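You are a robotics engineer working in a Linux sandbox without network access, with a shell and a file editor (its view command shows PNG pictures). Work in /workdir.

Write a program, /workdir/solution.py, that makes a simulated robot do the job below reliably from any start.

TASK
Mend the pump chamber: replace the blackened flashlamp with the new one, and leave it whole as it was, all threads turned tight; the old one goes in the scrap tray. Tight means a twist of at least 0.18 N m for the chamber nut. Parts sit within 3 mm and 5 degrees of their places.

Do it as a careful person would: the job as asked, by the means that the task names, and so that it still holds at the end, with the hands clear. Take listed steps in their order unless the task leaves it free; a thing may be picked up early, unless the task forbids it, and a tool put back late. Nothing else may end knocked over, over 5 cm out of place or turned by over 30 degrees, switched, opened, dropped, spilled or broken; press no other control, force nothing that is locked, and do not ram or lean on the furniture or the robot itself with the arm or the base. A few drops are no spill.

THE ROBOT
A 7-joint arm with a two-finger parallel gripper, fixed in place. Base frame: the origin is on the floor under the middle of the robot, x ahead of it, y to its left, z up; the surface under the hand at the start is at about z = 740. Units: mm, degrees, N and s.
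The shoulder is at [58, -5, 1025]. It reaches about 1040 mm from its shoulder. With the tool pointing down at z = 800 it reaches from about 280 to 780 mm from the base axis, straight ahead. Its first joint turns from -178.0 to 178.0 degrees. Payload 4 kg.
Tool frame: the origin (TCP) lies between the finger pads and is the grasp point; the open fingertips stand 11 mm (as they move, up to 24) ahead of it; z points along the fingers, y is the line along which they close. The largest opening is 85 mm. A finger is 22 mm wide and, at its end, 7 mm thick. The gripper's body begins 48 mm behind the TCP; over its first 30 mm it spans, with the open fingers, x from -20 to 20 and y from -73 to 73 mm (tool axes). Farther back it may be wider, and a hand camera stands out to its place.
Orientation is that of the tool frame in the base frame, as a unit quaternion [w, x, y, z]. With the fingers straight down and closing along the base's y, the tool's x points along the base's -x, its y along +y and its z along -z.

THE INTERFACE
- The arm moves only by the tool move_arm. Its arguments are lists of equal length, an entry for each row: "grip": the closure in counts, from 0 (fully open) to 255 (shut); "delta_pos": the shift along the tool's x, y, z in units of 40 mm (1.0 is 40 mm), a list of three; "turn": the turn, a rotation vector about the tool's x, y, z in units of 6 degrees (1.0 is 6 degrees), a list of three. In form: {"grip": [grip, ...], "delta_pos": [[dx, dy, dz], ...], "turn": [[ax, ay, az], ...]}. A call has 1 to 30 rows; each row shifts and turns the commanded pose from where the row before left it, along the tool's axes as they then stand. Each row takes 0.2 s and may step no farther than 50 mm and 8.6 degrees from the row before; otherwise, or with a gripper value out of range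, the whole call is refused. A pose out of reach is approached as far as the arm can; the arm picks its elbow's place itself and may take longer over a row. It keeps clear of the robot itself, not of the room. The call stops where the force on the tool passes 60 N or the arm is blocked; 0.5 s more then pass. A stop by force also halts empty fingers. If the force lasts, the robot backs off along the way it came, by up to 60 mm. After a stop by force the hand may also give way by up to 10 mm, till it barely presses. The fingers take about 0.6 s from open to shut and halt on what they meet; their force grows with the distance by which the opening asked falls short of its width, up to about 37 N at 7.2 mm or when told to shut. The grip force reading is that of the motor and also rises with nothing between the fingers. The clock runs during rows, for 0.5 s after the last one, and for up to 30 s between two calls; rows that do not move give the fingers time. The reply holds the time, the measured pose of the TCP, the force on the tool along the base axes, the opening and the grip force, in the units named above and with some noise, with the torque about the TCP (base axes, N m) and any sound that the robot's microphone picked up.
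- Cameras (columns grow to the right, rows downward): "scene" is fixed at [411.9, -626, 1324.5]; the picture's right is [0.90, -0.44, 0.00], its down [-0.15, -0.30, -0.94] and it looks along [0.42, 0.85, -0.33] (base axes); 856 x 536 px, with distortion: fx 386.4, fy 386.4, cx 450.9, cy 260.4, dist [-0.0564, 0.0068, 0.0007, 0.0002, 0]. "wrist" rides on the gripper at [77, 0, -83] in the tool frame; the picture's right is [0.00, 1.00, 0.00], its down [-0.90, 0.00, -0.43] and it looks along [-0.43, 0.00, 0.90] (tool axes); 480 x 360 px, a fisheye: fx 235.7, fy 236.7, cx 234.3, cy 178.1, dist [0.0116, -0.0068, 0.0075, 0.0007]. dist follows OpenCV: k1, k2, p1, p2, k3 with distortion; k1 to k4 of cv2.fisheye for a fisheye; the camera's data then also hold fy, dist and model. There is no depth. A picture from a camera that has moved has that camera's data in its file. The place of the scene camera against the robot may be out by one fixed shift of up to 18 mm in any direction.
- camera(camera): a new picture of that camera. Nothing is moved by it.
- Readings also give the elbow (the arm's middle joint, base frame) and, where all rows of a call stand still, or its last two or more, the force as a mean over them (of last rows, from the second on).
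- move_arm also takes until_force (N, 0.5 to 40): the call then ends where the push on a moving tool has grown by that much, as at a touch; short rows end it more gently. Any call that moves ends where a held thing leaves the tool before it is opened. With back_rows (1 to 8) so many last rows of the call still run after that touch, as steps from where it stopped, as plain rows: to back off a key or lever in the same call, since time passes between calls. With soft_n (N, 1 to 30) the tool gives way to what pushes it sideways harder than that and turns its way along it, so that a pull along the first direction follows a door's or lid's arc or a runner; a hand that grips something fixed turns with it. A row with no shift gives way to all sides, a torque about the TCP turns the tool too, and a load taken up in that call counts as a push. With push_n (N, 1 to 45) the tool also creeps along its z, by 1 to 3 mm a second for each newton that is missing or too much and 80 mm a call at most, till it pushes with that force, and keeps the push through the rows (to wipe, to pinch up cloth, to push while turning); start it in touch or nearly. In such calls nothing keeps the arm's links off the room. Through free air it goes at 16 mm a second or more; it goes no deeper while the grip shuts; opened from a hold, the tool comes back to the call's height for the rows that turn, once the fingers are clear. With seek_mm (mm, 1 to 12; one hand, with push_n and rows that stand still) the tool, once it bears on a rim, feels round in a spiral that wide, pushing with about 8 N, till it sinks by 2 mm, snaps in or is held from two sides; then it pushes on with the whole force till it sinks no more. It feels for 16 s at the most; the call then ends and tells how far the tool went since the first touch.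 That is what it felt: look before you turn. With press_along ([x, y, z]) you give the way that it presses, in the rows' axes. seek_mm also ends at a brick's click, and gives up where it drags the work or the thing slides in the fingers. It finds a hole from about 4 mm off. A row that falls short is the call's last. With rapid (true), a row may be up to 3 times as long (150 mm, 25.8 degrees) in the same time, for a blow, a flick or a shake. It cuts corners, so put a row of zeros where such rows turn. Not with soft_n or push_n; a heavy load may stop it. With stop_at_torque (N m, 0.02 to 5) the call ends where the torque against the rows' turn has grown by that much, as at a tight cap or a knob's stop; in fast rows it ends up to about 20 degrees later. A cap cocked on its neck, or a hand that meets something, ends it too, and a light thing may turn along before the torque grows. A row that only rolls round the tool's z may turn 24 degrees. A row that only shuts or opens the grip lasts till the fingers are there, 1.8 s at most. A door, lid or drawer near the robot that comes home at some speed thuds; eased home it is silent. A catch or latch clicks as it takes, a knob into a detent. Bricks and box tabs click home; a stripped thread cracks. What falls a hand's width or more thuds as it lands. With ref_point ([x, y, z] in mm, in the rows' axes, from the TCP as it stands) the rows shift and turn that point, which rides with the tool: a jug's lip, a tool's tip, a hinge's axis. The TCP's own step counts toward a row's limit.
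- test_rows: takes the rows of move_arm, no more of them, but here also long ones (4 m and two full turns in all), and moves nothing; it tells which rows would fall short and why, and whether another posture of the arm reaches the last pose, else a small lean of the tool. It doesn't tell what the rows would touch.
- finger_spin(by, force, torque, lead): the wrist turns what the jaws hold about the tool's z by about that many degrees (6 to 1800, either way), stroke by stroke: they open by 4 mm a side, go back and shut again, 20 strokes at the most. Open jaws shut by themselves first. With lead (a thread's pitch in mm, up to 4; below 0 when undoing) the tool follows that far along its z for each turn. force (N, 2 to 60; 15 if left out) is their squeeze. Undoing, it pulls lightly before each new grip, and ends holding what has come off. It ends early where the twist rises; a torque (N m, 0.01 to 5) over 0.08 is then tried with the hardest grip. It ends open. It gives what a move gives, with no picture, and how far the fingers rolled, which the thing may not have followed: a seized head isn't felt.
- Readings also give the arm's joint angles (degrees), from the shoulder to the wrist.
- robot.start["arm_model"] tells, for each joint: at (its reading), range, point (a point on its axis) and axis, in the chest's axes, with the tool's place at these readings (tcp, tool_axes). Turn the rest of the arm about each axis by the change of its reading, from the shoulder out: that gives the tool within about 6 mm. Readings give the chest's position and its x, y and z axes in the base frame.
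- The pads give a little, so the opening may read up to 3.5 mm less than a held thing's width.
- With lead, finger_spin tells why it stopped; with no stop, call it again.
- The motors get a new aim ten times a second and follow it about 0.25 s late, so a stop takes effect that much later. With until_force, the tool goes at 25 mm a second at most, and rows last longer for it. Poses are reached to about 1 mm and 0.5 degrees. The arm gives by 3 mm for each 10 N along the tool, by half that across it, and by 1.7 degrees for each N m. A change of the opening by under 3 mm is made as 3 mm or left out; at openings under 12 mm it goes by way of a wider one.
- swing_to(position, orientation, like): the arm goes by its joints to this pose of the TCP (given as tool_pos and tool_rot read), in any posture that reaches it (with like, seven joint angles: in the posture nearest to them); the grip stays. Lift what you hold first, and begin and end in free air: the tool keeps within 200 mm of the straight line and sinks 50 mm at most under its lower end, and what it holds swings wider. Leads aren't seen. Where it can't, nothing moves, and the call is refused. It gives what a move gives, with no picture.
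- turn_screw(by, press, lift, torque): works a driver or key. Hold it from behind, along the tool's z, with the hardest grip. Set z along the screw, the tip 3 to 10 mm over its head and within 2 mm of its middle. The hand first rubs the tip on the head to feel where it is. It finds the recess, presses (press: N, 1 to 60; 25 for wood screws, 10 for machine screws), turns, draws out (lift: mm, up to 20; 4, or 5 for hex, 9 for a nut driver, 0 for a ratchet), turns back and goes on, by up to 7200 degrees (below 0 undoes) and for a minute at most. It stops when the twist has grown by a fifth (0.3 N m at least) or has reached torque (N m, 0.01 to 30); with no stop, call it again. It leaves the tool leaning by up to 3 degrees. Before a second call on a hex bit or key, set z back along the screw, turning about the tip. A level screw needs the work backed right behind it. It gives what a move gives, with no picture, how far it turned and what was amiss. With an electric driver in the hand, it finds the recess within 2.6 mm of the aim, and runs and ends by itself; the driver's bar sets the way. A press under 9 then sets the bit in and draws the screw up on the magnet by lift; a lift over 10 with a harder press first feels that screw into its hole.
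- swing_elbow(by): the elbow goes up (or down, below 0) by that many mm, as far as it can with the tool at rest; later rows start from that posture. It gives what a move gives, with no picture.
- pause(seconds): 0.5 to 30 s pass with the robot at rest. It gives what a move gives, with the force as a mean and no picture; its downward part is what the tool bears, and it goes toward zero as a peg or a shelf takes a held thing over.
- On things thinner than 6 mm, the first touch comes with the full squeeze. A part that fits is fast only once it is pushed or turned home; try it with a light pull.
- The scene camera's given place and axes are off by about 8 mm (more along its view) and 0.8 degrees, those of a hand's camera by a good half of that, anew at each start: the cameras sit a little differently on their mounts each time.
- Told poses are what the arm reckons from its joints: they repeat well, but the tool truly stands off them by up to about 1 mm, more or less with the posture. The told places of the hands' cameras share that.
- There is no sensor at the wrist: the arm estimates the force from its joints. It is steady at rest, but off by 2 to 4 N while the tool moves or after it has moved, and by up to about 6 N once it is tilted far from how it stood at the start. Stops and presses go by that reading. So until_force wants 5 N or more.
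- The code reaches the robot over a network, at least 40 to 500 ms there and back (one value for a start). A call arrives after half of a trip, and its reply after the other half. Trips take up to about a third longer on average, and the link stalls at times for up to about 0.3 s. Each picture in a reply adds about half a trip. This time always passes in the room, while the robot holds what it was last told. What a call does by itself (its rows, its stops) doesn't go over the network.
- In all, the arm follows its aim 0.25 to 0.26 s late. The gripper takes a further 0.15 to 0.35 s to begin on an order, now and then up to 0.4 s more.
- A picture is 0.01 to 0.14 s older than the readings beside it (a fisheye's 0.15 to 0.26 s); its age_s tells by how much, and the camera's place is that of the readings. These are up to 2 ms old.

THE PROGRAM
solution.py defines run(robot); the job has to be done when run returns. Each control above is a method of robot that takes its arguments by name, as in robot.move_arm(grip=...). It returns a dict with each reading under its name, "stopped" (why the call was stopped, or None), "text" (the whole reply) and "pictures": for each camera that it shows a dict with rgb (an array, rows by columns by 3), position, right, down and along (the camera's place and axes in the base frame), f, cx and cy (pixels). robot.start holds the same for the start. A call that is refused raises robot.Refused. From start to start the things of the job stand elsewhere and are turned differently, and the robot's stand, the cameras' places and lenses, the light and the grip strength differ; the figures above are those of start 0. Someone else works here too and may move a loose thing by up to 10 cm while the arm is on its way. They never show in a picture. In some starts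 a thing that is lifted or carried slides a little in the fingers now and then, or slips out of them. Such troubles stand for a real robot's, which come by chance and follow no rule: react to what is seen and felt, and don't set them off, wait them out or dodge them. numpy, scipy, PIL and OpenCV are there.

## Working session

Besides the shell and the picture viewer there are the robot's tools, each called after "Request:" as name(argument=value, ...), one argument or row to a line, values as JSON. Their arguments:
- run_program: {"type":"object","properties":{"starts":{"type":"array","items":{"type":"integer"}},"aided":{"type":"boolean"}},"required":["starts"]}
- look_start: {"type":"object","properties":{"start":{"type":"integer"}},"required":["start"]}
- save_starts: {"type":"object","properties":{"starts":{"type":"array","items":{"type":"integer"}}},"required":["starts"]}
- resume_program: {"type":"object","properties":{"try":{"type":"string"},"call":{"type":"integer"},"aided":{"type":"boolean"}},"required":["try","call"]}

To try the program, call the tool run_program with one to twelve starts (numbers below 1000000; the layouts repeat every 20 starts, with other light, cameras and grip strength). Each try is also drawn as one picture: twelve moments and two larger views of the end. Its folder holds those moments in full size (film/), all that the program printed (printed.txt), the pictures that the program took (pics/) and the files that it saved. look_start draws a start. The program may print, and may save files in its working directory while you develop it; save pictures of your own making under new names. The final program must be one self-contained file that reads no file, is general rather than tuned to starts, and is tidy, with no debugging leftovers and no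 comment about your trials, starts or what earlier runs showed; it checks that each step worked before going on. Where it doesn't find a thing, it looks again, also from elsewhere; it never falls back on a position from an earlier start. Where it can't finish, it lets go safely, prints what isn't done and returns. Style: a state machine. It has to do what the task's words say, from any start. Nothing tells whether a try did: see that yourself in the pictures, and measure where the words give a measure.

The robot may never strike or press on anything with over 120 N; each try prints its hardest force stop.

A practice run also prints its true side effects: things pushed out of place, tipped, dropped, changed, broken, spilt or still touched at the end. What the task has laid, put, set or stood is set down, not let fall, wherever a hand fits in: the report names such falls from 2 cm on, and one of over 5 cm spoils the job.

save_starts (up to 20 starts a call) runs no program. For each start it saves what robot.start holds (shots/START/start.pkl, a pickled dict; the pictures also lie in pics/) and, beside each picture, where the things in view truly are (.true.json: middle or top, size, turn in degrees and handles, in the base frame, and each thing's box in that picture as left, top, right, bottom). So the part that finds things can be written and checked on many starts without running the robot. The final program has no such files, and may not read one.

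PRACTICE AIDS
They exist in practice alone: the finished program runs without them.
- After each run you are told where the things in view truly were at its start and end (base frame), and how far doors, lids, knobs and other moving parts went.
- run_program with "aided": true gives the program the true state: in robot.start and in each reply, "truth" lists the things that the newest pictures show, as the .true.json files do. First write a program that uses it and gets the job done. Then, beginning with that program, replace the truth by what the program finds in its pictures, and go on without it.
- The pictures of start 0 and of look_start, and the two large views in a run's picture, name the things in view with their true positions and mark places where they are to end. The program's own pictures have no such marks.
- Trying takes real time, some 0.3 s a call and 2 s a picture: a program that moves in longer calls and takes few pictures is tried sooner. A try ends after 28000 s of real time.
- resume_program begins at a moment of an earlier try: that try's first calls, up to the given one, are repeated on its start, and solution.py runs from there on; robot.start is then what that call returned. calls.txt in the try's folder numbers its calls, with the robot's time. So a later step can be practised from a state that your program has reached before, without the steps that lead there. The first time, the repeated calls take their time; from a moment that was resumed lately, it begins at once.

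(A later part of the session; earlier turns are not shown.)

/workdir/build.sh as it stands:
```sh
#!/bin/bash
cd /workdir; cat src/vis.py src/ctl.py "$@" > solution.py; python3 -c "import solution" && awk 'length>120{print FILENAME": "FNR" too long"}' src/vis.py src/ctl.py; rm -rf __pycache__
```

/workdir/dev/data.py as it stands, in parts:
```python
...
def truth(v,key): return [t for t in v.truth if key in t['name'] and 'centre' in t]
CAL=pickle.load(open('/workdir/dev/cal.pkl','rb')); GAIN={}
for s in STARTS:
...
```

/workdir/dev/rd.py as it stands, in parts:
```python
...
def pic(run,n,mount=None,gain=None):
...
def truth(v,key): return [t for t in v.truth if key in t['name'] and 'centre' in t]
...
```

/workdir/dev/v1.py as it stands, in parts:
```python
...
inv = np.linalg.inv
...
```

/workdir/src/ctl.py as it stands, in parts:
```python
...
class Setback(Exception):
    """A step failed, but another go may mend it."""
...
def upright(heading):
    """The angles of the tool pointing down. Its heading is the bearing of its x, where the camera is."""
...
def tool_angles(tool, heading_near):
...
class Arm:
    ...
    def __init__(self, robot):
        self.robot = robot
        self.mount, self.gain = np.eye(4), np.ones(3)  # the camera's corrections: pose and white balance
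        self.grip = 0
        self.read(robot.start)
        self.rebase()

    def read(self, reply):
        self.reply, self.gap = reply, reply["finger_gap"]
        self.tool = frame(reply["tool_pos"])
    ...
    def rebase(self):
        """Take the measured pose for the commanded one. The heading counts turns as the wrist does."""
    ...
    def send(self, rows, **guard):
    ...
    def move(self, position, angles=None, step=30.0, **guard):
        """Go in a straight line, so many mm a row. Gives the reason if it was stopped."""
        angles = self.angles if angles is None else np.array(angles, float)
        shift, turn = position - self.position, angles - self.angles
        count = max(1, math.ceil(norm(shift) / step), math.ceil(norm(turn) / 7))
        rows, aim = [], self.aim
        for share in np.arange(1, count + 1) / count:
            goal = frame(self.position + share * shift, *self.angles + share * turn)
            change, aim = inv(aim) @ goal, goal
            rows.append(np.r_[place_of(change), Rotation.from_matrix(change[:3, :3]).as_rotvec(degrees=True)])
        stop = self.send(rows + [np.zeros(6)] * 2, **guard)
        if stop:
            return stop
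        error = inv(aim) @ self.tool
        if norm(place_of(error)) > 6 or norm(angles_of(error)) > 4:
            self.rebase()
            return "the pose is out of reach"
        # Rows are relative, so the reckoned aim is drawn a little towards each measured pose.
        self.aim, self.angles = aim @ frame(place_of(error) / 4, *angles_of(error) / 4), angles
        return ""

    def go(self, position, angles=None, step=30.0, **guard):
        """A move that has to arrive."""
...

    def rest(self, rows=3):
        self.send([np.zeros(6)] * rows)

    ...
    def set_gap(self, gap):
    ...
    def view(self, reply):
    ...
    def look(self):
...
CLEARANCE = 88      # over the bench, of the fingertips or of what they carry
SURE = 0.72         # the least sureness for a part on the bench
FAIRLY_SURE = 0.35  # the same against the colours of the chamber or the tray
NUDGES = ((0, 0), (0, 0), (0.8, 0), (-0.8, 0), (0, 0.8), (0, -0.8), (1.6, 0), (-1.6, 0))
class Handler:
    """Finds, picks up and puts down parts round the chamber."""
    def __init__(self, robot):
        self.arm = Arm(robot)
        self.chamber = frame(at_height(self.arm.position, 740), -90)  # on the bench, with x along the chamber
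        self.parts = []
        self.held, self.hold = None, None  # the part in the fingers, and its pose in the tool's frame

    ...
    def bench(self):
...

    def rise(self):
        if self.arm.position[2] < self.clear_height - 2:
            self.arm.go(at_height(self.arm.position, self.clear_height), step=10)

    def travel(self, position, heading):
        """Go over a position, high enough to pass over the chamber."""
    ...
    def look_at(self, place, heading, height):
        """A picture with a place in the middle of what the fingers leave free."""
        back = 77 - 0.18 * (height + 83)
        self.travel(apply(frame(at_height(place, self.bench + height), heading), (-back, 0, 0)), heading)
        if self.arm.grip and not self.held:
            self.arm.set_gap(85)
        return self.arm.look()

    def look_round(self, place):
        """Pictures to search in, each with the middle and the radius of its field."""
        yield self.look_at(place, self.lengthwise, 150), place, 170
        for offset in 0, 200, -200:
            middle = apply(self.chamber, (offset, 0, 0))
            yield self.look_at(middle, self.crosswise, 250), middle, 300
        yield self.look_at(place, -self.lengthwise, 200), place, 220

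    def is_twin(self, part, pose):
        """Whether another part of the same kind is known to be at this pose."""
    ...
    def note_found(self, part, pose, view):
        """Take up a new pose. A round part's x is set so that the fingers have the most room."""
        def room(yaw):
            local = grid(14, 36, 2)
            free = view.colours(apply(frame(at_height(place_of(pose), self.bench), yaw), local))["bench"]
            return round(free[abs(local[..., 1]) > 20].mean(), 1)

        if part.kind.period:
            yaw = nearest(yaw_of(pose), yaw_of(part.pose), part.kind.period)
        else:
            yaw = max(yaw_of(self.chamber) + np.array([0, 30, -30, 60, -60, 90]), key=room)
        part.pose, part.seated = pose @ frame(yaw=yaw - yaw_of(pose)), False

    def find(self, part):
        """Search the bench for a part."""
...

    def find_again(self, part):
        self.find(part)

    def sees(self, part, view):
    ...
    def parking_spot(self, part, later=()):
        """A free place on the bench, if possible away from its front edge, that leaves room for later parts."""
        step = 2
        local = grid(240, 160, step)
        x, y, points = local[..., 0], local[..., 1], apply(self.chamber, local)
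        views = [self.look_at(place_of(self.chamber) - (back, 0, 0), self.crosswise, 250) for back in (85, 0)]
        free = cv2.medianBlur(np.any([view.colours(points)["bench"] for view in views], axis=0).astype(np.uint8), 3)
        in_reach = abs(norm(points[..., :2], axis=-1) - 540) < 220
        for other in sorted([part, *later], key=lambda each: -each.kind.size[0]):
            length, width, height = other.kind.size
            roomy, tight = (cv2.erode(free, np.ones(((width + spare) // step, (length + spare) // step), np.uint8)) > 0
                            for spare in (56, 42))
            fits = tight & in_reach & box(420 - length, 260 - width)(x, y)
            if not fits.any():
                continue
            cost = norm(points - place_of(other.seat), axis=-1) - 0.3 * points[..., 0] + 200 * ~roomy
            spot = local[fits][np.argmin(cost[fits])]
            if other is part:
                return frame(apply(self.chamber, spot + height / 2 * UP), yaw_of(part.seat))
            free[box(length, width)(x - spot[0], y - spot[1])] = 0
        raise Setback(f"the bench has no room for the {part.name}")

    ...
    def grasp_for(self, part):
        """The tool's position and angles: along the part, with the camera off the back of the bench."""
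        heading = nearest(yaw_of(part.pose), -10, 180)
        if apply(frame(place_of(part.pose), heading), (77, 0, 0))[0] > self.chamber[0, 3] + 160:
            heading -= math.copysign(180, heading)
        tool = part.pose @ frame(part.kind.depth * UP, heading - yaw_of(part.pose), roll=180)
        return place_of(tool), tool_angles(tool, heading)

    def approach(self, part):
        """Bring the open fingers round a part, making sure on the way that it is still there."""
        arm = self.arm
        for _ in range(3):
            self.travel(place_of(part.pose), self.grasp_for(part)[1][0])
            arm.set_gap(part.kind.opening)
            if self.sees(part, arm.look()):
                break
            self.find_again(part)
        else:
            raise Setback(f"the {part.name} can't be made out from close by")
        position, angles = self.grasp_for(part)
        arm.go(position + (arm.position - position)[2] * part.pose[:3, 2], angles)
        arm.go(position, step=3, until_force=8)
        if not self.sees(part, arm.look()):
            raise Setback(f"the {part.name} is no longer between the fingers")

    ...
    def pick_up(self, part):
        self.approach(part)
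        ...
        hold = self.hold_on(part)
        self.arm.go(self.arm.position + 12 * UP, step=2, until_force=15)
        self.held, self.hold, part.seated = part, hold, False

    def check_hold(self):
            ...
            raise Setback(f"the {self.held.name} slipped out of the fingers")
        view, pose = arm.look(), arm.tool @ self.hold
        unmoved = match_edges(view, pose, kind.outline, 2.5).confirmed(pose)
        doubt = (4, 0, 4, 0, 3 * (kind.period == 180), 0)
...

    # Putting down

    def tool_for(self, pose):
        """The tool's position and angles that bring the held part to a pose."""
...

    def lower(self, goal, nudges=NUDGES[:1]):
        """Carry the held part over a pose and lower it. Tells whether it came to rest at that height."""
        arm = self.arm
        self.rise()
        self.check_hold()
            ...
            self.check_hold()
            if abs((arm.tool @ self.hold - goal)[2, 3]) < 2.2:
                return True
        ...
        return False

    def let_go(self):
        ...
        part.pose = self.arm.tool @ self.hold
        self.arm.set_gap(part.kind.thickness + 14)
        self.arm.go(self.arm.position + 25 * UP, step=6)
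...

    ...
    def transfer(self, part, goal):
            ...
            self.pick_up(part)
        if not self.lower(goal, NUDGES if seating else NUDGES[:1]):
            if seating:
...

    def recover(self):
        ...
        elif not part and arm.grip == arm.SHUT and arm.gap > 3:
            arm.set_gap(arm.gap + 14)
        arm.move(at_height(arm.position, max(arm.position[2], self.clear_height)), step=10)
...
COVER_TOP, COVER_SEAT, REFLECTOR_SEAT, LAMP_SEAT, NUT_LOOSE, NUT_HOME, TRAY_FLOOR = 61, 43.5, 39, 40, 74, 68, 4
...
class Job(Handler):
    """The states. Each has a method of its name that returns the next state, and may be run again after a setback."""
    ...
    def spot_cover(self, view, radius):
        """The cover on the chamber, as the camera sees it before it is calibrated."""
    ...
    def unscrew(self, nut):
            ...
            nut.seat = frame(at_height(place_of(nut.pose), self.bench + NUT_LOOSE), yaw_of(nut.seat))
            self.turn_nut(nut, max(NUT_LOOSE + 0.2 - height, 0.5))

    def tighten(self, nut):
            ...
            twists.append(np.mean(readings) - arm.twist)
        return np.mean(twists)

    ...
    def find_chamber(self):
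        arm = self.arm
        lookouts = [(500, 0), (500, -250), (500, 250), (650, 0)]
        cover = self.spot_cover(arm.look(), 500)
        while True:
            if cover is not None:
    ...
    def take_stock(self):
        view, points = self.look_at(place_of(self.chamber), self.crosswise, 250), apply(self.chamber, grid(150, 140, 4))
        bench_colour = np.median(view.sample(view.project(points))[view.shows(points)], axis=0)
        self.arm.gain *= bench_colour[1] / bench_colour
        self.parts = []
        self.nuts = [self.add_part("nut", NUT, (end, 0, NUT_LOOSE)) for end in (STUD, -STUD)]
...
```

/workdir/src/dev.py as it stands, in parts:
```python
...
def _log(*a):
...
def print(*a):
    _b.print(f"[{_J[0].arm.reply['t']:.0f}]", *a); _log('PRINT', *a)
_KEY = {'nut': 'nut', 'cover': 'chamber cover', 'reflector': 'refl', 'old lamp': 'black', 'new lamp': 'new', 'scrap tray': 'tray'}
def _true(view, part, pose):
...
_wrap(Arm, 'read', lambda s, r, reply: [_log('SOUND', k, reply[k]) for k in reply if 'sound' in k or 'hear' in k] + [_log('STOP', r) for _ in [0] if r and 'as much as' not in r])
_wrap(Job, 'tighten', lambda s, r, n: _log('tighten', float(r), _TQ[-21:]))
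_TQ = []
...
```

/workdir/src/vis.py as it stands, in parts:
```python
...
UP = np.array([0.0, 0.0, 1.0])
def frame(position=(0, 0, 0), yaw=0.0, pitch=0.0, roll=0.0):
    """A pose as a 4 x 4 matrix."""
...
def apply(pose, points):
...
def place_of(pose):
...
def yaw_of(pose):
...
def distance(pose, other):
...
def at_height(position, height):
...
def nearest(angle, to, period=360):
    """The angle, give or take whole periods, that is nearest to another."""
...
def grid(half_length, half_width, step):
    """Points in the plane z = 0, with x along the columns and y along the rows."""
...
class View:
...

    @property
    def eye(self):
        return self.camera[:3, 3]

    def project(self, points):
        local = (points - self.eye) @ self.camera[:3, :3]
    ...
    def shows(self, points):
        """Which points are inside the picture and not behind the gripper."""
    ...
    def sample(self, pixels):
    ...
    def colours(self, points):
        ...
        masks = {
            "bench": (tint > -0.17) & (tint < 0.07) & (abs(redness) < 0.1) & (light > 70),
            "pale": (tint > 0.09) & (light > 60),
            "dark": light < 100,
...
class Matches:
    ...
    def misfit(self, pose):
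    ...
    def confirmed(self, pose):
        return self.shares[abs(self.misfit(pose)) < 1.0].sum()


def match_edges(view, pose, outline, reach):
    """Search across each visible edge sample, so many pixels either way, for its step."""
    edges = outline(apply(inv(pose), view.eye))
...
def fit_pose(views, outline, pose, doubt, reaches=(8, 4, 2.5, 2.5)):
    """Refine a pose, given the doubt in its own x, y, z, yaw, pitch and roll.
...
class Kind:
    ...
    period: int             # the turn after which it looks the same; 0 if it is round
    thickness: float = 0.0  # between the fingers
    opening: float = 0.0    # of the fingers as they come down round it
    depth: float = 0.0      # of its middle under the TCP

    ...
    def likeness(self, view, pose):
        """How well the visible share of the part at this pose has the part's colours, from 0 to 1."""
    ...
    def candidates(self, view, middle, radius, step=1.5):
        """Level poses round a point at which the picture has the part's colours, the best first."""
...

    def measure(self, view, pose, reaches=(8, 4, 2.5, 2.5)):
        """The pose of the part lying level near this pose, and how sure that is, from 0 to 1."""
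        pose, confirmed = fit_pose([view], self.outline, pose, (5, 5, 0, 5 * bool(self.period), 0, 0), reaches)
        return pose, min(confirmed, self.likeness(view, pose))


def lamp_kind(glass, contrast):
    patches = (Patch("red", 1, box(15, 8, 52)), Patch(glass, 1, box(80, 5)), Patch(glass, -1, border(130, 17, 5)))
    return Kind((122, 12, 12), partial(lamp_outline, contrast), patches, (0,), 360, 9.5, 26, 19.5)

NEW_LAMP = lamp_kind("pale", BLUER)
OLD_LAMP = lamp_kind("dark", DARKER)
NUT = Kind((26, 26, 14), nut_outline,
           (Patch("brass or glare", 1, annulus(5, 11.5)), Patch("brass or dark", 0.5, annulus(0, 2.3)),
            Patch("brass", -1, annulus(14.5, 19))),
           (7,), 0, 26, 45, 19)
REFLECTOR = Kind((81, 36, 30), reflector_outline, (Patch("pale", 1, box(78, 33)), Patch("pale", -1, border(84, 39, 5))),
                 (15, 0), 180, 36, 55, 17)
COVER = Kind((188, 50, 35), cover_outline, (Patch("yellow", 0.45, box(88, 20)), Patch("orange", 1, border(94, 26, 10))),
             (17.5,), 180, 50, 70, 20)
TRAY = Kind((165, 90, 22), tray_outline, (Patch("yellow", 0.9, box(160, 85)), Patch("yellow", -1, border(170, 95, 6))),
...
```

```bash
cd /workdir && cat > dev/ed.py <<'E'
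def edit(path, *pairs):
    s=open(path).read()
    for a,b in pairs:
        assert s.count(a)==1,(s.count(a),a)
        s=s.replace(a,b)
    open(path,'w').write(s)
def block(path,start,end,new):
    s=open(path).read(); assert s.count(start)==1,(s.count(start),start)
    i=s.index(start); j=s.index(end,i+len(start)); open(path,'w').write(s[:i]+new+s[j:])
V='/workdir/src/vis.py'; C='/workdir/src/ctl.py'; D='/workdir/src/dev.py'
E
cd dev && python3 - <<'E'
from ed import *
edit(V,
('(tint > -0.17) & (tint < 0.07) & (abs(redness) < 0.1)','(tint > -0.19) & (tint < 0.055) & (abs(redness) < 0.1)'),
('"pale": (tint > 0.09)','"pale": (tint > 0.07)'),
('''    thickness: float = 0.0  # between the fingers
    opening: float = 0.0    # of the fingers as they come down round it
''','''    thickness: float = 0.0  # between the fingers
'''),
('360, 9.5, 26, 19.5)','360, 9.5, 19.5)'),('(7,), 0, 26, 45, 19)','(7,), 0, 26, 19)'),('180, 36, 55, 17)','180, 36, 17)'),('180, 50, 70, 20)','180, 50, 20)'),
('''        return self.shares[abs(self.misfit(pose)) < 1.0].sum()
''','''        return self.shares[abs(self.misfit(pose)) < 1.0].sum()

    def closeness(self, pose):
        return self.shares @ np.exp(-(self.misfit(pose) / 1.3) ** 2)
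'''),
('''    def measure(self, view, pose, reaches=(8, 4, 2.5, 2.5)):
        """The pose of the part lying level near this pose, and how sure that is, from 0 to 1."""
        pose, confirmed = fit_pose([view], self.outline, pose, (5, 5, 0, 5 * bool(self.period), 0, 0), reaches)
        return pose, min(confirmed, self.likeness(view, pose))
''','''    def measure(self, view, pose):
        """The pose of the part near this one, at the same height and slant, and how sure that is, from 0 to 1."""
        pose, confirmed = fit_pose([view], self.outline, pose, (5, 5, 0, 5 * bool(self.period), 0, 0))
        return pose, min(confirmed, self.likeness(view, pose))

    def triangulate(self, views, pose):
        """The same from several pictures, which also tell the height and the slant."""
        doubt = (8, 8, 8, 5 * bool(self.period), 8, 8 * (self.period < 360))
        pose, confirmed = fit_pose(views, self.outline, pose, doubt)
        return pose, min(confirmed, np.mean([self.likeness(view, pose) for view in views]))
'''))
edit(C,
('''        self.grip = 0
        self.read(robot.start)''','''        self.grip = 0
        model = robot.start["arm_model"]
        shoulder, elbow, wrist = np.array(model["point"])[1:6:2]
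        self.shoulder = shoulder + robot.start["chest position"]
        self.reach, self.hand_length = norm(elbow - shoulder) + norm(wrist - elbow) - 15, norm(model["tcp"] - wrist)
        self.read(robot.start)'''),
('''    @property
    def twist(self):
        return self.reply["torque"][2]

''','''    def within_reach(self, position, angles):
        """These angles, leant outwards if the wrist could not get there otherwise."""
        tool, axis = frame(position, *angles), np.cross(position - self.shoulder, UP)
        for _ in range(15):
            if norm(apply(tool, -self.hand_length * UP) - self.shoulder) > self.reach:
                tool[:3, :3] = Rotation.from_rotvec(axis / norm(axis), degrees=True).as_matrix() @ tool[:3, :3]
        return tool_angles(tool, angles[0])

'''),
('''        angles = self.angles if angles is None else np.array(angles, float)
''','''        angles = self.within_reach(position, self.angles if angles is None else angles)
'''),
('''    def rest(self, rows=3):''','''    def square_up(self, position):
        """Swing to a position in free air, with the elbow up and every joint near the middle of its range."""
        with suppress(self.robot.Refused):
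            self.read(self.robot.swing_to(position=position, orientation=[0, 1, 0, 0], like=[0, 20, 0, 80, 0, 80, 0]))
            self.rebase()

    def wring(self, rows, degrees):
        """Roll clockwise, so many degrees a row. Gives the twist that is felt right after."""
        self.send([(0, 0, 0, 0, 0, degrees)] * rows)
        self.rebase()
        return self.reply["torque"][2]

    def rest(self, rows=3):'''),
('''SURE = 0.72 ''','''SLACK = 14          # of the open fingers round a part
SURE = 0.72 '''),
('''frame(at_height(self.arm.position, 740), -90)  #''','''frame((540, 0, 740), -90)  #'''),
('''        back = 77 - 0.18 * (height + 83)
        self.travel(apply(frame(at_height(place, self.bench + height), heading), (-back, 0, 0)), heading)
''','''        over = frame((min(place[0], self.chamber[0, 3] + 110), place[1], self.bench + height), heading)
        self.travel(apply(over, (0.18 * (height + 83) - 77, 0, 0)), heading)
'''),
('''        yield self.look_at(place, self.lengthwise, 150), place, 170''','''        yield self.look_at(place, self.crosswise, 170), place, 170'''),
('''        yield self.look_at(place, -self.lengthwise, 200), place, 220''','''        for heading in -90, 90:
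            yield self.look_at(place, heading, 180), place, 220'''),
('''            yaw = max(yaw_of(self.chamber) + np.array([0, 30, -30, 60, -60, 90]), key=room)''',
 '''            yaw = max(self.outwards(place_of(pose)) + np.array([0, 30, -30, 60, -60, 90]), key=room)'''),
('''    def rise(self):''','''    def outwards(self, place):
        """The heading at which both fingers stand alike far from the chamber."""
        x, y, _ = apply(inv(self.chamber), place)
        return nearest(yaw_of(self.chamber) + math.degrees(math.atan2(y, x - np.clip(x, -80, 80))), -10, 180)

    def rise(self):'''),
('''    def find_again(self, part):
        self.find(part)
''','''    def look_about(self, place):
        """Pictures of a place from three sides."""
        return [self.look_at(place + side, self.crosswise, 140) for side in ((-50, 60, 0), (-50, -60, 0), (10, 0, 0))]

    def find_again(self, part):
        """Search near where a part was, where it may lie at any height and slant; then search the bench."""
        kind, place = part.kind, place_of(part.pose)
        views = self.look_about(place)
        guesses = [part.seat]
        for height in self.bench + kind.size[2] / 2 + np.arange(0, 72, 8):
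            guesses.append(frame(at_height(place, height), yaw_of(part.pose)))
            guesses += [guess for guess, _ in kind.candidates(views[-1], at_height(place, height), 100, step=2)]
        guesses.sort(key=lambda guess: -sum(kind.likeness(view, guess) * match_edges(view, guess, kind.outline, 3).closeness(guess) for view in views))
        fits = [kind.triangulate(views, guess) for guess in [guess for guess in guesses if not self.is_twin(part, guess)][:6]]
        pose, sureness = max(fits, key=lambda fit: fit[1], default=(None, 0))
        if sureness < 0.5:
            return self.find(part)
        lying = frame(at_height(place_of(pose), self.bench + kind.size[2] / 2), yaw_of(pose))
        self.note_found(part, lying if distance(pose, lying) < 2 else pose, views[-1])
'''),
('''                return frame(apply(self.chamber, spot + height / 2 * UP), yaw_of(part.seat))
''','''                place = apply(self.chamber, spot + height / 2 * UP)
                return frame(place, yaw_of(part.seat) if part.kind.period else self.outwards(place))
'''),
('self.chamber[0, 3] + 160:','self.chamber[0, 3] + 185:'),
('arm.set_gap(part.kind.opening)','arm.set_gap(part.kind.thickness + SLACK)'),
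('''        arm.go(position, step=3, until_force=8)
''','''        if arm.move(position, step=3, until_force=8) and norm(arm.position - position) > 3:
            part.pose = part.pose @ frame(yaw=0 if part.kind.period else 60)
            raise Setback(f"the fingers met something on the way down to the {part.name}")
'''),
('''        self.arm.go(self.arm.position + 12 * UP, step=2, until_force=15)
''','''        if self.arm.move(self.arm.position + 12 * UP, step=2, until_force=15):
            raise Setback(f"the {part.name} did not come up")
'''),
('''    def lower(self, goal, nudges=NUDGES[:1]):
        """Carry the held part over a pose and lower it. Tells whether it came to rest at that height."""
        arm = self.arm
''','''    def lower(self, goal):
        """Carry the held part over a pose and lower it. Tells whether it came to rest at that height."""
        arm = self.arm
        nudges, leeway = (NUDGES, 2.4) if goal is self.held.seat else (NUDGES[:1], 9)
'''),
('''            if abs((arm.tool @ self.hold - goal)[2, 3]) < 2.2:''','''            if (arm.tool @ self.hold - goal)[2, 3] < leeway:'''),
('set_gap(part.kind.thickness + 14)','set_gap(part.kind.thickness + SLACK)'),
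('arm.set_gap(arm.gap + 14)','arm.set_gap(arm.gap + SLACK)'),
('self.lower(goal, NUDGES if seating else NUDGES[:1])','self.lower(goal)'),
('max(NUT_LOOSE + 0.2 - height, 0.5)','max(NUT_LOOSE - height, 0) + 0.7'),
('''        cover = self.spot_cover(arm.look(), 500)
''','''        arm.square_up([500, 0, 1080])
        cover = self.spot_cover(arm.look(), 500)
'''),
('lookouts = [(500, 0), (500, -250), (500, 250), (650, 0)]','lookouts = [(500, -250), (500, 250), (650, 0), (400, 0)]'),
('''        bench_colour = np.median(view.sample(view.project(points))[view.shows(points)], axis=0)
        self.arm.gain *= bench_colour[1] / bench_colour
''','''        bench_colours = view.sample(view.project(points))[view.shows(points)] + 1
        self.arm.gain = self.arm.gain * np.median(bench_colours[:, 1:2] / bench_colours, axis=0)
'''),
)
block(C,'''        view, pose = arm.look(), arm.tool @ self.hold
''','''    # Putting down''','''        view, holds = arm.look(), [frame(slide * UP) @ self.hold for slide in np.arange(0, 12.5, 0.5)]
        scores = [match_edges(view, arm.tool @ hold, kind.outline, 3).closeness(arm.tool @ hold) for hold in holds]
        if max(scores) > max(scores[:3]) + 0.1:
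            self.hold = holds[np.argmax(scores)]

''')
block(C,'''        for _ in range(3):
            arm.go(position, upright(self.crosswise + 27))''','''        return np.mean(twists)''','''        for _ in range(4):
            arm.go(position, upright(self.crosswise + 28))
            arm.set_gap(0)
            twist = arm.wring(8, 7)
            arm.set_gap(NUT.thickness + SLACK)
            twists.append(twist - arm.reply["torque"][2])
''')
edit(D,("_TQ[-21:]","_TQ[-16:][2::4], _TQ[-16:][3::4]"))
E
cat > ../src/drop.py <<'E'


# ---- practice only: let parts fall on purpose to exercise the recovery
_RNG = np.random.default_rng(int(_time.time() * 1e6) % 2**32); _DROPS = [0]
_lower = Handler.lower
def _lower2(s, goal):
    a, part = s.arm, s.held
    if _RNG.random() < P_DROP.get(part.name, 0.3) and _DROPS[0] < 6:
        _DROPS[0] += 1; mode = _RNG.choice(['lift', 'mid', 'down'], p=[0.55, 0.2, 0.25]); pos, ang = s.tool_for(goal)
        if mode == 'lift': h = _RNG.uniform(5, 40); a.go(a.position + h * UP, step=10)
        elif mode == 'mid': h = _RNG.uniform(0, 1); s.rise(); s.travel(a.position + h * at_height(pos - a.position, 0), a.heading + h * (ang[0] - a.heading))
        else: h = _RNG.uniform(15, 45); s.travel(pos, ang[0]); a.move(pos + h * UP, ang, step=5, until_force=8)
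        a.set_gap(part.kind.thickness + 4); a.go(a.position + 15 * UP); a.set_gap(0); a.rest(5)
        T = a.robot.camera(camera='scene').get('truth') + a.robot.camera(camera='wrist').get('truth')
        T = [t for t in T if _KEY[part.name] in t['name'] and 'centre' in t]
        t = min(T, key=lambda t: norm((t['centre'] - a.position)[:2])) if T else None
        print('DROP', part.name, mode, round(h, 1), t and (np.round(apply(inv(s.chamber), t['centre'])).astype(int).tolist(), t['yaw'], t['tilt']))
        raise Setback('drop')
    return _lower(s, goal)
Handler.lower = _lower2
def _fast_turn(s, nut, rise):
    a, way = s.arm, math.copysign(1, rise); n = math.ceil(abs(rise) / (200 / 360))
    for i in range(n):
        a.go(place_of(nut.pose) + (NUT.depth + 1) * UP); a.send([(0, 0, 0, 0, 0, (a.heading + way * 100) / 10)] * 10); a.rebase(); a.set_gap(0)
        a.send([(0, 0, -way * 0.055, 0, 0, -way * 20)] * 10); a.rebase(); a.set_gap(38); nut.pose = frame(rise / n * UP) @ nut.pose
Job.turn_nut = _fast_turn
P_DROP = {'nut': 0.2, 'cover': 0.3, 'reflector': 0.4, 'old lamp': 0.5, 'new lamp': 0.5}
E
python3 - <<'E'
import sys; sys.path.insert(0,'/workdir/dev')
from ed import *
edit(D,('''    _b.print(f"[{_J[0].arm.reply['t']:.0f}]", *a); _log('PRINT', *a)''','''    _log('PRINT', *a)
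    if not str(a[0]).startswith(('Another', 'DROP')): _b.print(str(a[0])[:90] if 'Traceback' not in str(a[0]) else a[0][-600:])'''))
E
cat > t15.py <<'E'
# regression of the colour thresholds with the new white balance
from rd import *
from collections import defaultdict
KEY = {'nut': ('nut',NUT), 'cover': ('chamber cover',COVER), 'reflector': ('refl',REFLECTOR), 'old lamp': ('black',OLD_LAMP), 'new lamp': ('new',NEW_LAMP)}
R=defaultdict(list)
for run in sorted(glob.glob(f'../runs/023_*')):
    run=run.split('/')[-1]; L=open(f'../runs/{run}/log.txt').read()
    v=pic(run,10,gain=np.ones(3)); pts=apply(v.p['chamber'],grid(150,140,4)); c=v.sample(v.project(pts))[v.shows(pts)]+1; g=np.median(c[:,1:2]/c,0)
    for name,st,n,q in re.findall(r'sees \w+ ([a-z ]+) (seated|loose) #(\d+) True q (\S+)',L)[:45]:
        v=pic(run,int(n),gain=g); T=truth(v,KEY[name][0]); t=min(T,key=lambda t:norm((t['centre']-place_of(v.tool))[:2]))
        k=KEY[name][1]; p,q2=k.measure(v,frame(np.array(t['centre'])+(0,0,0.5*(k is COVER)),t['yaw'])); R[name,st].append((float(q),q2))
for k,v in R.items(): v=np.array(v); print(k,len(v),'old',np.percentile(v[:,0],[0,10,50]),'new',np.percentile(v[:,1],[0,10,50]))
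E
python3 t15.py; cd ..; ./build.sh src/dev.py src/drop.py
```

```text
('nut', 'seated') 133 old [0.67 0.67 0.91] new [0.67 0.67 0.91]
('nut', 'loose') 82 old [0.87 0.93 1.  ] new [0.86 0.93 1.  ]
('cover', 'seated') 31 old [0.74 0.95 0.99] new [0.66 0.94 0.99]
('cover', 'loose') 38 old [0.93 1.   1.  ] new [0.76 0.87 1.  ]
('reflector', 'seated') 31 old [0.62 0.64 0.68] new [0.45 0.63 0.69]
('reflector', 'loose') 39 old [0.95 0.96 0.99] new [0.93 0.96 0.99]
('old lamp', 'seated') 18 old [0.68 0.69 0.76] new [0.66 0.69 0.75]
('old lamp', 'loose') 9 old [0.83 0.86 0.95] new [0.82 0.86 0.95]
('new lamp', 'loose') 27 old [0.74 0.76 0.88] new [0.62 0.76 0.9 ]
('new lamp', 'seated') 9 old [0.47 0.5  0.63] new [0.5  0.51 0.65]
src/ctl.py: 270 too long
src/ctl.py: 271 too long
```

```bash
cd /workdir && ls && cat build.sh && wc -l src/*.py && cat src/vis.py
```

```text
build.sh
dev
log.txt
pics
runs
shots
solution.py
src
start0
v
#!/bin/bash
cd /workdir; cat src/vis.py src/ctl.py "$@" > solution.py; python3 -c "import solution" && awk 'length>120{print FILENAME": "FNR" too long"}' src/vis.py src/ctl.py; rm -rf __pycache__
  720 src/ctl.py
  590 src/ctl_v1.py
   55 src/dev.py
   27 src/drop.py
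   14 src/twist.py
  386 src/vis.py
 1792 total
"""Replace the blackened flashlamp of a pump chamber.

The hand camera is calibrated on the chamber's cover. Each part is found by its colours, measured
by its edges, watched while it is carried, and lowered till it touches. Units: mm, degrees, N.
"""
import math
from collections import Counter
from contextlib import suppress
from dataclasses import dataclass
from enum import Enum
from functools import partial
from typing import Callable

import cv2
import numpy as np
from numpy.linalg import inv, norm
from scipy.ndimage import gaussian_filter1d
from scipy.optimize import least_squares
from scipy.spatial.transform import Rotation

# ---------------------------------------------------------------------------------- geometry

UP = np.array([0.0, 0.0, 1.0])


def frame(position=(0, 0, 0), yaw=0.0, pitch=0.0, roll=0.0):
    """A pose as a 4 x 4 matrix."""
    pose = np.eye(4)
    pose[:3, :3] = Rotation.from_euler("ZYX", [yaw, pitch, roll], degrees=True).as_matrix()
    pose[:3, 3] = position
    return pose


def apply(pose, points):
    return np.asarray(points, float) @ pose[:3, :3].T + pose[:3, 3]


def place_of(pose):
    return pose[:3, 3].copy()


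def angles_of(pose):
    return Rotation.from_matrix(pose[:3, :3]).as_euler("ZYX", degrees=True)


def yaw_of(pose):
    return math.degrees(math.atan2(pose[1, 0], pose[0, 0]))


def distance(pose, other):
    return norm(place_of(pose) - place_of(other))


def at_height(position, height):
    return np.array([position[0], position[1], height])


def nearest(angle, to, period=360):
    """The angle, give or take whole periods, that is nearest to another."""
    return to + (angle - to + period / 2) % period - period / 2


def grid(half_length, half_width, step):
    """Points in the plane z = 0, with x along the columns and y along the rows."""
    x, y = (step * np.arange(-math.ceil(half / step), math.ceil(half / step) + 1) for half in (half_length, half_width))
    return np.stack([*np.meshgrid(x, y), np.zeros((len(y), len(x)))], axis=-1)


def fingertip(gap):
    """How far the fingertips stand ahead of the TCP."""
    return float(np.interp(gap, [26, 34, 50, 70, 85], [24, 23.3, 21, 16.5, 11]))


# ---------------------------------------------------------------------------------- pictures

class View:
    """A picture of the hand camera, with the pose and the opening of the hand that took it."""

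    def __init__(self, picture, tool, gap, mount, gain):
        self.rgb = (picture["rgb"] * gain).astype(np.float32)
        self.focal = np.array([picture["f"], picture["fy"]])
        self.centre = np.array([picture["cx"], picture["cy"]])
        self.dist = np.asarray(picture["dist"], float)
        self.told = np.eye(4)
        self.told[:3] = np.column_stack([picture[key] for key in ("right", "down", "along", "position")])
        self.tool, self.gap = tool, gap
        self.camera = self.told @ mount

    @property
    def eye(self):
        return self.camera[:3, 3]

    def project(self, points):
        local = (points - self.eye) @ self.camera[:3, :3]
        off_axis = np.maximum(np.hypot(local[..., 0], local[..., 1]), 1e-9)
        angle = np.arctan2(off_axis, local[..., 2])
        radius = angle * np.polyval([*self.dist[::-1], 1.0], angle ** 2)
        return local[..., :2] * (radius / off_axis)[..., None] * self.focal + self.centre

    def shows(self, points):
        """Which points are inside the picture and not behind the gripper."""
        pixels = self.project(points)
        inside = ((pixels > 4) & (pixels < np.array(self.rgb.shape[1::-1]) - 5)).all(-1)
        inside &= norm((pixels - self.centre) / self.focal, axis=-1) < 1.05
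        local, eye = apply(inv(self.tool), points), apply(inv(self.tool), self.eye)
        ray = (local - eye) / np.maximum(eye[0] - local[..., :1], 1e-6)
        front, back = eye + ray * (eye[0] - 12), eye + ray * (eye[0] - np.maximum(local[..., :1], -12))
        beside = np.maximum(abs(front[..., 1]), abs(back[..., 1])) > self.gap / 2 - 1.5
        finger = (front[..., 2] < fingertip(self.gap) + 4) & (abs(front[..., 1]) < self.gap / 2 + 16)
        hidden = beside & (finger | (front[..., 2] < -12)) | (front[..., 2] < -41)
        return inside & ~(hidden & (local[..., 0] < 12))

    def sample(self, pixels):
        columns, rows = np.moveaxis(pixels.astype(np.float32), -1, 0)
        return cv2.remap(self.rgb, columns, rows, cv2.INTER_LINEAR, borderMode=cv2.BORDER_REPLICATE)

    def colours(self, points):
        """Masks of the named colours at a grid of points. The bench counts as neutral grey."""
        red, green, blue = np.moveaxis(self.sample(self.project(points)), -1, 0)
        light = (red + green + blue) / 3
        tint = (blue - red) / (light + 10)
        redness, yellowness = (red - green) / (red + 10), (green - blue) / (red + 10)
        brass = (yellowness > 0.17) & (yellowness > redness)
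        masks = {
            "bench": (tint > -0.19) & (tint < 0.055) & (abs(redness) < 0.1) & (light > 70),
            "pale": (tint > 0.07) & (light > 60),
            "dark": light < 100,
            "red": (redness > 0.3) & (yellowness < 0.05),
            "orange": (redness > 0.25) & (yellowness > 0.02) & (redness > yellowness),
            "yellow": (yellowness > 0.3) & (redness < 0.2),
            "brass": brass,
            "brass or glare": brass | (light > 190),
            "brass or dark": brass | (light < 120),
        }
        seen = self.shows(points)
        return {name: mask & seen for name, mask in masks.items()}


# ---------------------------------------------------------------------------------- edges

# The mix of red, green and blue that is higher on the inner side of an edge.
REDDER, BLUER, DARKER, ANY = np.array([[1.0, -1, 0], [-1, 0, 1], [-1, 0, 0], [0, 0, 0]])


def edge(points, tangents, inward, contrast):
    """Edge samples as rows: place, direction, the way to the inner side, and contrast."""
    return np.hstack(np.broadcast_arrays(points, tangents, inward, contrast))


def line(start, end, inward, contrast, step):
    start, span = np.array(start, float), np.subtract(end, start)
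    tangent = span / norm(span)
    places = np.linspace(1.5, norm(span) - 1.5, int(norm(span) / step))
    return edge(start + places[:, None] * tangent, tangent, np.array(inward, float), contrast)


def ring(radius, height, contrast, count):
    angles = np.linspace(0, 2 * math.pi, count, endpoint=False)
    spokes = np.column_stack([np.cos(angles), np.sin(angles), 0 * angles])
    return edge(radius * spokes + height * UP, np.cross(UP, spokes), -spokes, contrast)


def rectangle(length, width, height, contrast):
    """The two ends, then the two long sides."""
    x, y = length / 2, width / 2
    ends = [line((s * x, -y, height), (s * x, y, height), (-s, 0, 0), contrast, 1.5) for s in (1, -1)]
    return ends + [line((-x, s * y, height), (x, s * y, height), (0, -s, 0), contrast, 3.0) for s in (1, -1)]


def facing(sides, eye, towards):
    """Those sides of a block whose walls face the eye, or those whose walls don't."""
    return [side for side in sides if ((eye - side[0, :3]) @ side[0, 6:9] < 0) == towards]


def cover_outline(eye):
    return rectangle(89.9, 21.9, 17.5, -REDDER) + facing(rectangle(187.6, 49.6, 17.5, REDDER), eye, False)


def nut_outline(eye):
    return [ring(12.7, 7, ANY, 48), ring(3.1, 7, DARKER, 16)]


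def reflector_outline(eye):
    """An upturned channel: at its near end the underside of the roof stands out."""
    contrast = BLUER - 0.4 * DARKER
    near = rectangle(80.6, 24, 11, contrast)[:2] + rectangle(80.6, 35.6, -15, contrast)[2:]
    return facing(rectangle(80.6, 35.4, 14.2, contrast), eye, False) + facing(near, eye, True)


def tray_outline(eye):
    return facing(rectangle(165, 90, 11, -BLUER), eye, False)


def lamp_outline(glass, eye):
    """The red cap is at +x."""
    axis = np.array([1.0, 0.0, 0.0])
    bearing, away = math.atan2(eye[2], eye[1]), max(math.hypot(eye[1], eye[2]), 7.0)

    def spokes(angles):
        return np.stack([0 * angles, np.cos(bearing + angles), np.sin(bearing + angles)], axis=-1)

    def arc(x, radius, inward, contrast, behind=False):
        rim = spokes(math.pi * behind + np.linspace(-0.9, 0.9, 9))
        return edge(x * axis + radius * rim, np.cross(axis, rim), inward * axis, contrast)

    edges = [arc(60.5, 5.9, -1, REDDER, eye[0] > 61), arc(42.1, 6 if eye[0] > 42 else 4.8, 1, REDDER),
             arc(-60.5, 5.8, 1, BLUER)]
    for start, end, radius, contrast, step in (42, 60.5, 5.8, REDDER, 2), (-42, 42, 4.35, glass, 4):
        for spoke in spokes(math.acos(radius / away) * np.array([1, -1])):
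            edges.append(line(start * axis + radius * spoke, end * axis + radius * spoke, -spoke, contrast, step))
    return edges


@dataclass
class Matches:
    """Edge points of a model and the steps found for them in a picture."""
    view: View
    points: np.ndarray
    pixels: np.ndarray
    normals: np.ndarray
    shares: np.ndarray  # of the visible outline, in which each edge counts alike

    def misfit(self, pose):
        return ((self.view.project(apply(pose, self.points)) - self.pixels) * self.normals).sum(1)

    def confirmed(self, pose):
        return self.shares[abs(self.misfit(pose)) < 1.0].sum()

    def closeness(self, pose):
        return self.shares @ np.exp(-(self.misfit(pose) / 1.3) ** 2)


def match_edges(view, pose, outline, reach):
    """Search across each visible edge sample, so many pixels either way, for its step."""
    edges = outline(apply(inv(pose), view.eye))
    points, tangents, inward, contrast = np.hsplit(np.vstack(edges), 4)
    pixels = view.project(apply(pose, points))
    along = view.project(apply(pose, points + 0.1 * tangents)) - pixels
    along /= norm(along, axis=1, keepdims=True) + 1e-12
    normals = along[:, ::-1] * [1, -1]
    normals[((view.project(apply(pose, points + 0.1 * inward)) - pixels) * normals).sum(1) < 0] *= -1

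    shifts = np.arange(-reach - 3, reach + 3.1, 0.5)
    across = pixels[:, None] + shifts[:, None] * normals[:, None]
    profile = sum(view.sample(across + k * along[:, None]) for k in (-1, 0, 1)) / 3
    slope = 2 * gaussian_filter1d(profile, 1.6, axis=1, order=1)
    strength = np.where(contrast.any(1)[:, None], np.einsum("nsc,nc->ns", slope, contrast), norm(slope, axis=2) / 2)
    left, middle, right, shifts = strength[:, :-2], strength[:, 1:-1], strength[:, 2:], shifts[1:-1]
    peaks = (middle > left) & (middle >= right) & (abs(shifts) <= reach) & (middle > 2.5)
    best = np.argmax(peaks * np.sqrt(abs(middle)) * np.exp(-0.7 * (shifts / reach) ** 2), axis=1)
    left, middle, right, found = (values[np.arange(len(best)), best] for values in (left, middle, right, peaks))
    shift = shifts[best] + 0.25 * (right - left) / np.maximum(2 * middle - left - right, 1e-6)

    seen = view.shows(apply(pose, points))
    owner = np.repeat(np.arange(len(edges)), [len(samples) for samples in edges])
    shares = seen / np.maximum(np.bincount(owner, seen), 8)[owner]
    shares /= max(shares.sum(), 1.9)
    found &= seen
    return Matches(view, points[found], (pixels + shift[:, None] * normals)[found], normals[found], shares[found])


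def fit_pose(views, outline, pose, doubt, reaches=(8, 4, 2.5, 2.5)):
    """Refine a pose, given the doubt in its own x, y, z, yaw, pitch and roll.

    Gives the pose and the share of the outline that the pictures confirm.
    """
    doubt = np.array(doubt, float)
    free = np.flatnonzero(doubt)

    def moved(values):
        step = np.zeros(6)
        step[free] = values
        return pose @ frame(step[:3], *step[3:])

    def errors(values, matches):
        trial = moved(values)
        return np.concatenate([found.misfit(trial) for found in matches] + [values / doubt[free]])

    values, matches = np.zeros(len(free)), []
    for reach in reaches:
        matches = [match_edges(view, moved(values), outline, reach) for view in views]
        values = least_squares(errors, values, args=(matches,), loss="cauchy", f_scale=reach / 5, max_nfev=15).x
    return moved(values), np.mean([found.confirmed(moved(values)) for found in matches])


# ---------------------------------------------------------------------------------- parts

@dataclass
class Patch:
    """An area of a part's plan, and the share of it that has a colour (or, if negative, lacks it)."""
    colour: str
    share: float
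    area: Callable

    def agreement(self, share):
        return np.minimum(share / self.share if self.share > 0 else (share - 1) / self.share, 1.0)


def box(length, width, x_middle=0.0):
    return lambda x, y: (abs(x - x_middle) <= length / 2) & (abs(y) <= width / 2)


def border(length, width, breadth):
    return lambda x, y: box(length + 2 * breadth, width + 2 * breadth)(x, y) & ~box(length, width)(x, y)


def annulus(inner, outer):
    return lambda x, y: (np.hypot(x, y) >= inner) & (np.hypot(x, y) <= outer)


@dataclass
class Kind:
    """How a kind of part looks and is held. Its origin is its middle, its x its length."""
    size: tuple
    outline: Callable
    patches: tuple
    levels: tuple           # heights at which its plan shows these colours
    period: int             # the turn after which it looks the same; 0 if it is round
    thickness: float = 0.0  # between the fingers
    depth: float = 0.0      # of its middle under the TCP

    def plan(self, view, points):
        """For each patch, where its colour is seen at all of the part's levels above these points."""
        layers = [view.colours(points + level * UP) for level in self.levels]
        return [np.all([layer[patch.colour] for layer in layers], axis=0) for patch in self.patches]

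    def likeness(self, view, pose):
        """How well the visible share of the part at this pose has the part's colours, from 0 to 1."""
        local = grid(self.size[0] / 2, self.size[1] / 2, 1.5)
        points = apply(pose, local)
        seen = np.all([view.shows(points + level * UP) for level in self.levels], axis=0)
        areas = [seen & patch.area(local[..., 0], local[..., 1]) for patch in self.patches]
        return min((patch.agreement(mask[area].mean()) for patch, mask, area
                    in zip(self.patches, self.plan(view, points), areas) if patch.share > 0 and area.any()), default=0)

    def candidates(self, view, middle, radius, step=1.5):
        """Level poses round a point at which the picture has the part's colours, the best first."""
        points = grid(radius + self.size[0] / 2, radius + self.size[0] / 2, step) + middle
        masks = [mask.astype(np.float32) for mask in self.plan(view, points)]
        reach = math.hypot(*self.size[:2]) / 2 + 10
        best, best_yaw = np.zeros(points.shape[:2]), np.zeros(points.shape[:2])
        for yaw in range(0, max(self.period, 1), 4):
            x, y, _ = np.moveaxis(apply(frame(yaw=-yaw), grid(reach, reach, step)), -1, 0)
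            score = 1.0
            for patch, mask in zip(self.patches, masks):
                kernel = patch.area(x, y).astype(np.float32)
                score = score * patch.agreement(cv2.filter2D(mask, -1, kernel / kernel.sum()))
            best_yaw[score > best] = yaw
            best = np.maximum(best, score)
        best[norm(points - middle, axis=-1) > radius] = 0
        for _ in range(6):
            peak = np.unravel_index(np.argmax(best), best.shape)
            if best[peak] < 0.3:
                return
            yield frame(points[peak], best_yaw[peak]), best[peak]
            best[norm(points - points[peak], axis=-1) < 20] = 0

    def measure(self, view, pose):
        """The pose of the part near this one, at the same height and slant, and how sure that is, from 0 to 1."""
        pose, confirmed = fit_pose([view], self.outline, pose, (5, 5, 0, 5 * bool(self.period), 0, 0))
        return pose, min(confirmed, self.likeness(view, pose))

    def triangulate(self, views, pose):
        """The same from several pictures, which also tell the height and the slant."""
        doubt = (8, 8, 8, 5 * bool(self.period), 8, 8 * (self.period < 360))
        pose, confirmed = fit_pose(views, self.outline, pose, doubt)
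        return pose, min(confirmed, np.mean([self.likeness(view, pose) for view in views]))


def lamp_kind(glass, contrast):
    patches = (Patch("red", 1, box(15, 8, 52)), Patch(glass, 1, box(80, 5)), Patch(glass, -1, border(130, 17, 5)))
    return Kind((122, 12, 12), partial(lamp_outline, contrast), patches, (0,), 360, 9.5, 19.5)


NEW_LAMP = lamp_kind("pale", BLUER)
OLD_LAMP = lamp_kind("dark", DARKER)
NUT = Kind((26, 26, 14), nut_outline,
           (Patch("brass or glare", 1, annulus(5, 11.5)), Patch("brass or dark", 0.5, annulus(0, 2.3)),
            Patch("brass", -1, annulus(14.5, 19))),
           (7,), 0, 26, 19)
REFLECTOR = Kind((81, 36, 30), reflector_outline, (Patch("pale", 1, box(78, 33)), Patch("pale", -1, border(84, 39, 5))),
                 (15, 0), 180, 36, 17)
COVER = Kind((188, 50, 35), cover_outline, (Patch("yellow", 0.45, box(88, 20)), Patch("orange", 1, border(94, 26, 10))),
             (17.5,), 180, 50, 20)
TRAY = Kind((165, 90, 22), tray_outline, (Patch("yellow", 0.9, box(160, 85)), Patch("yellow", -1, border(170, 95, 6))),
            (11, 0), 180)
```

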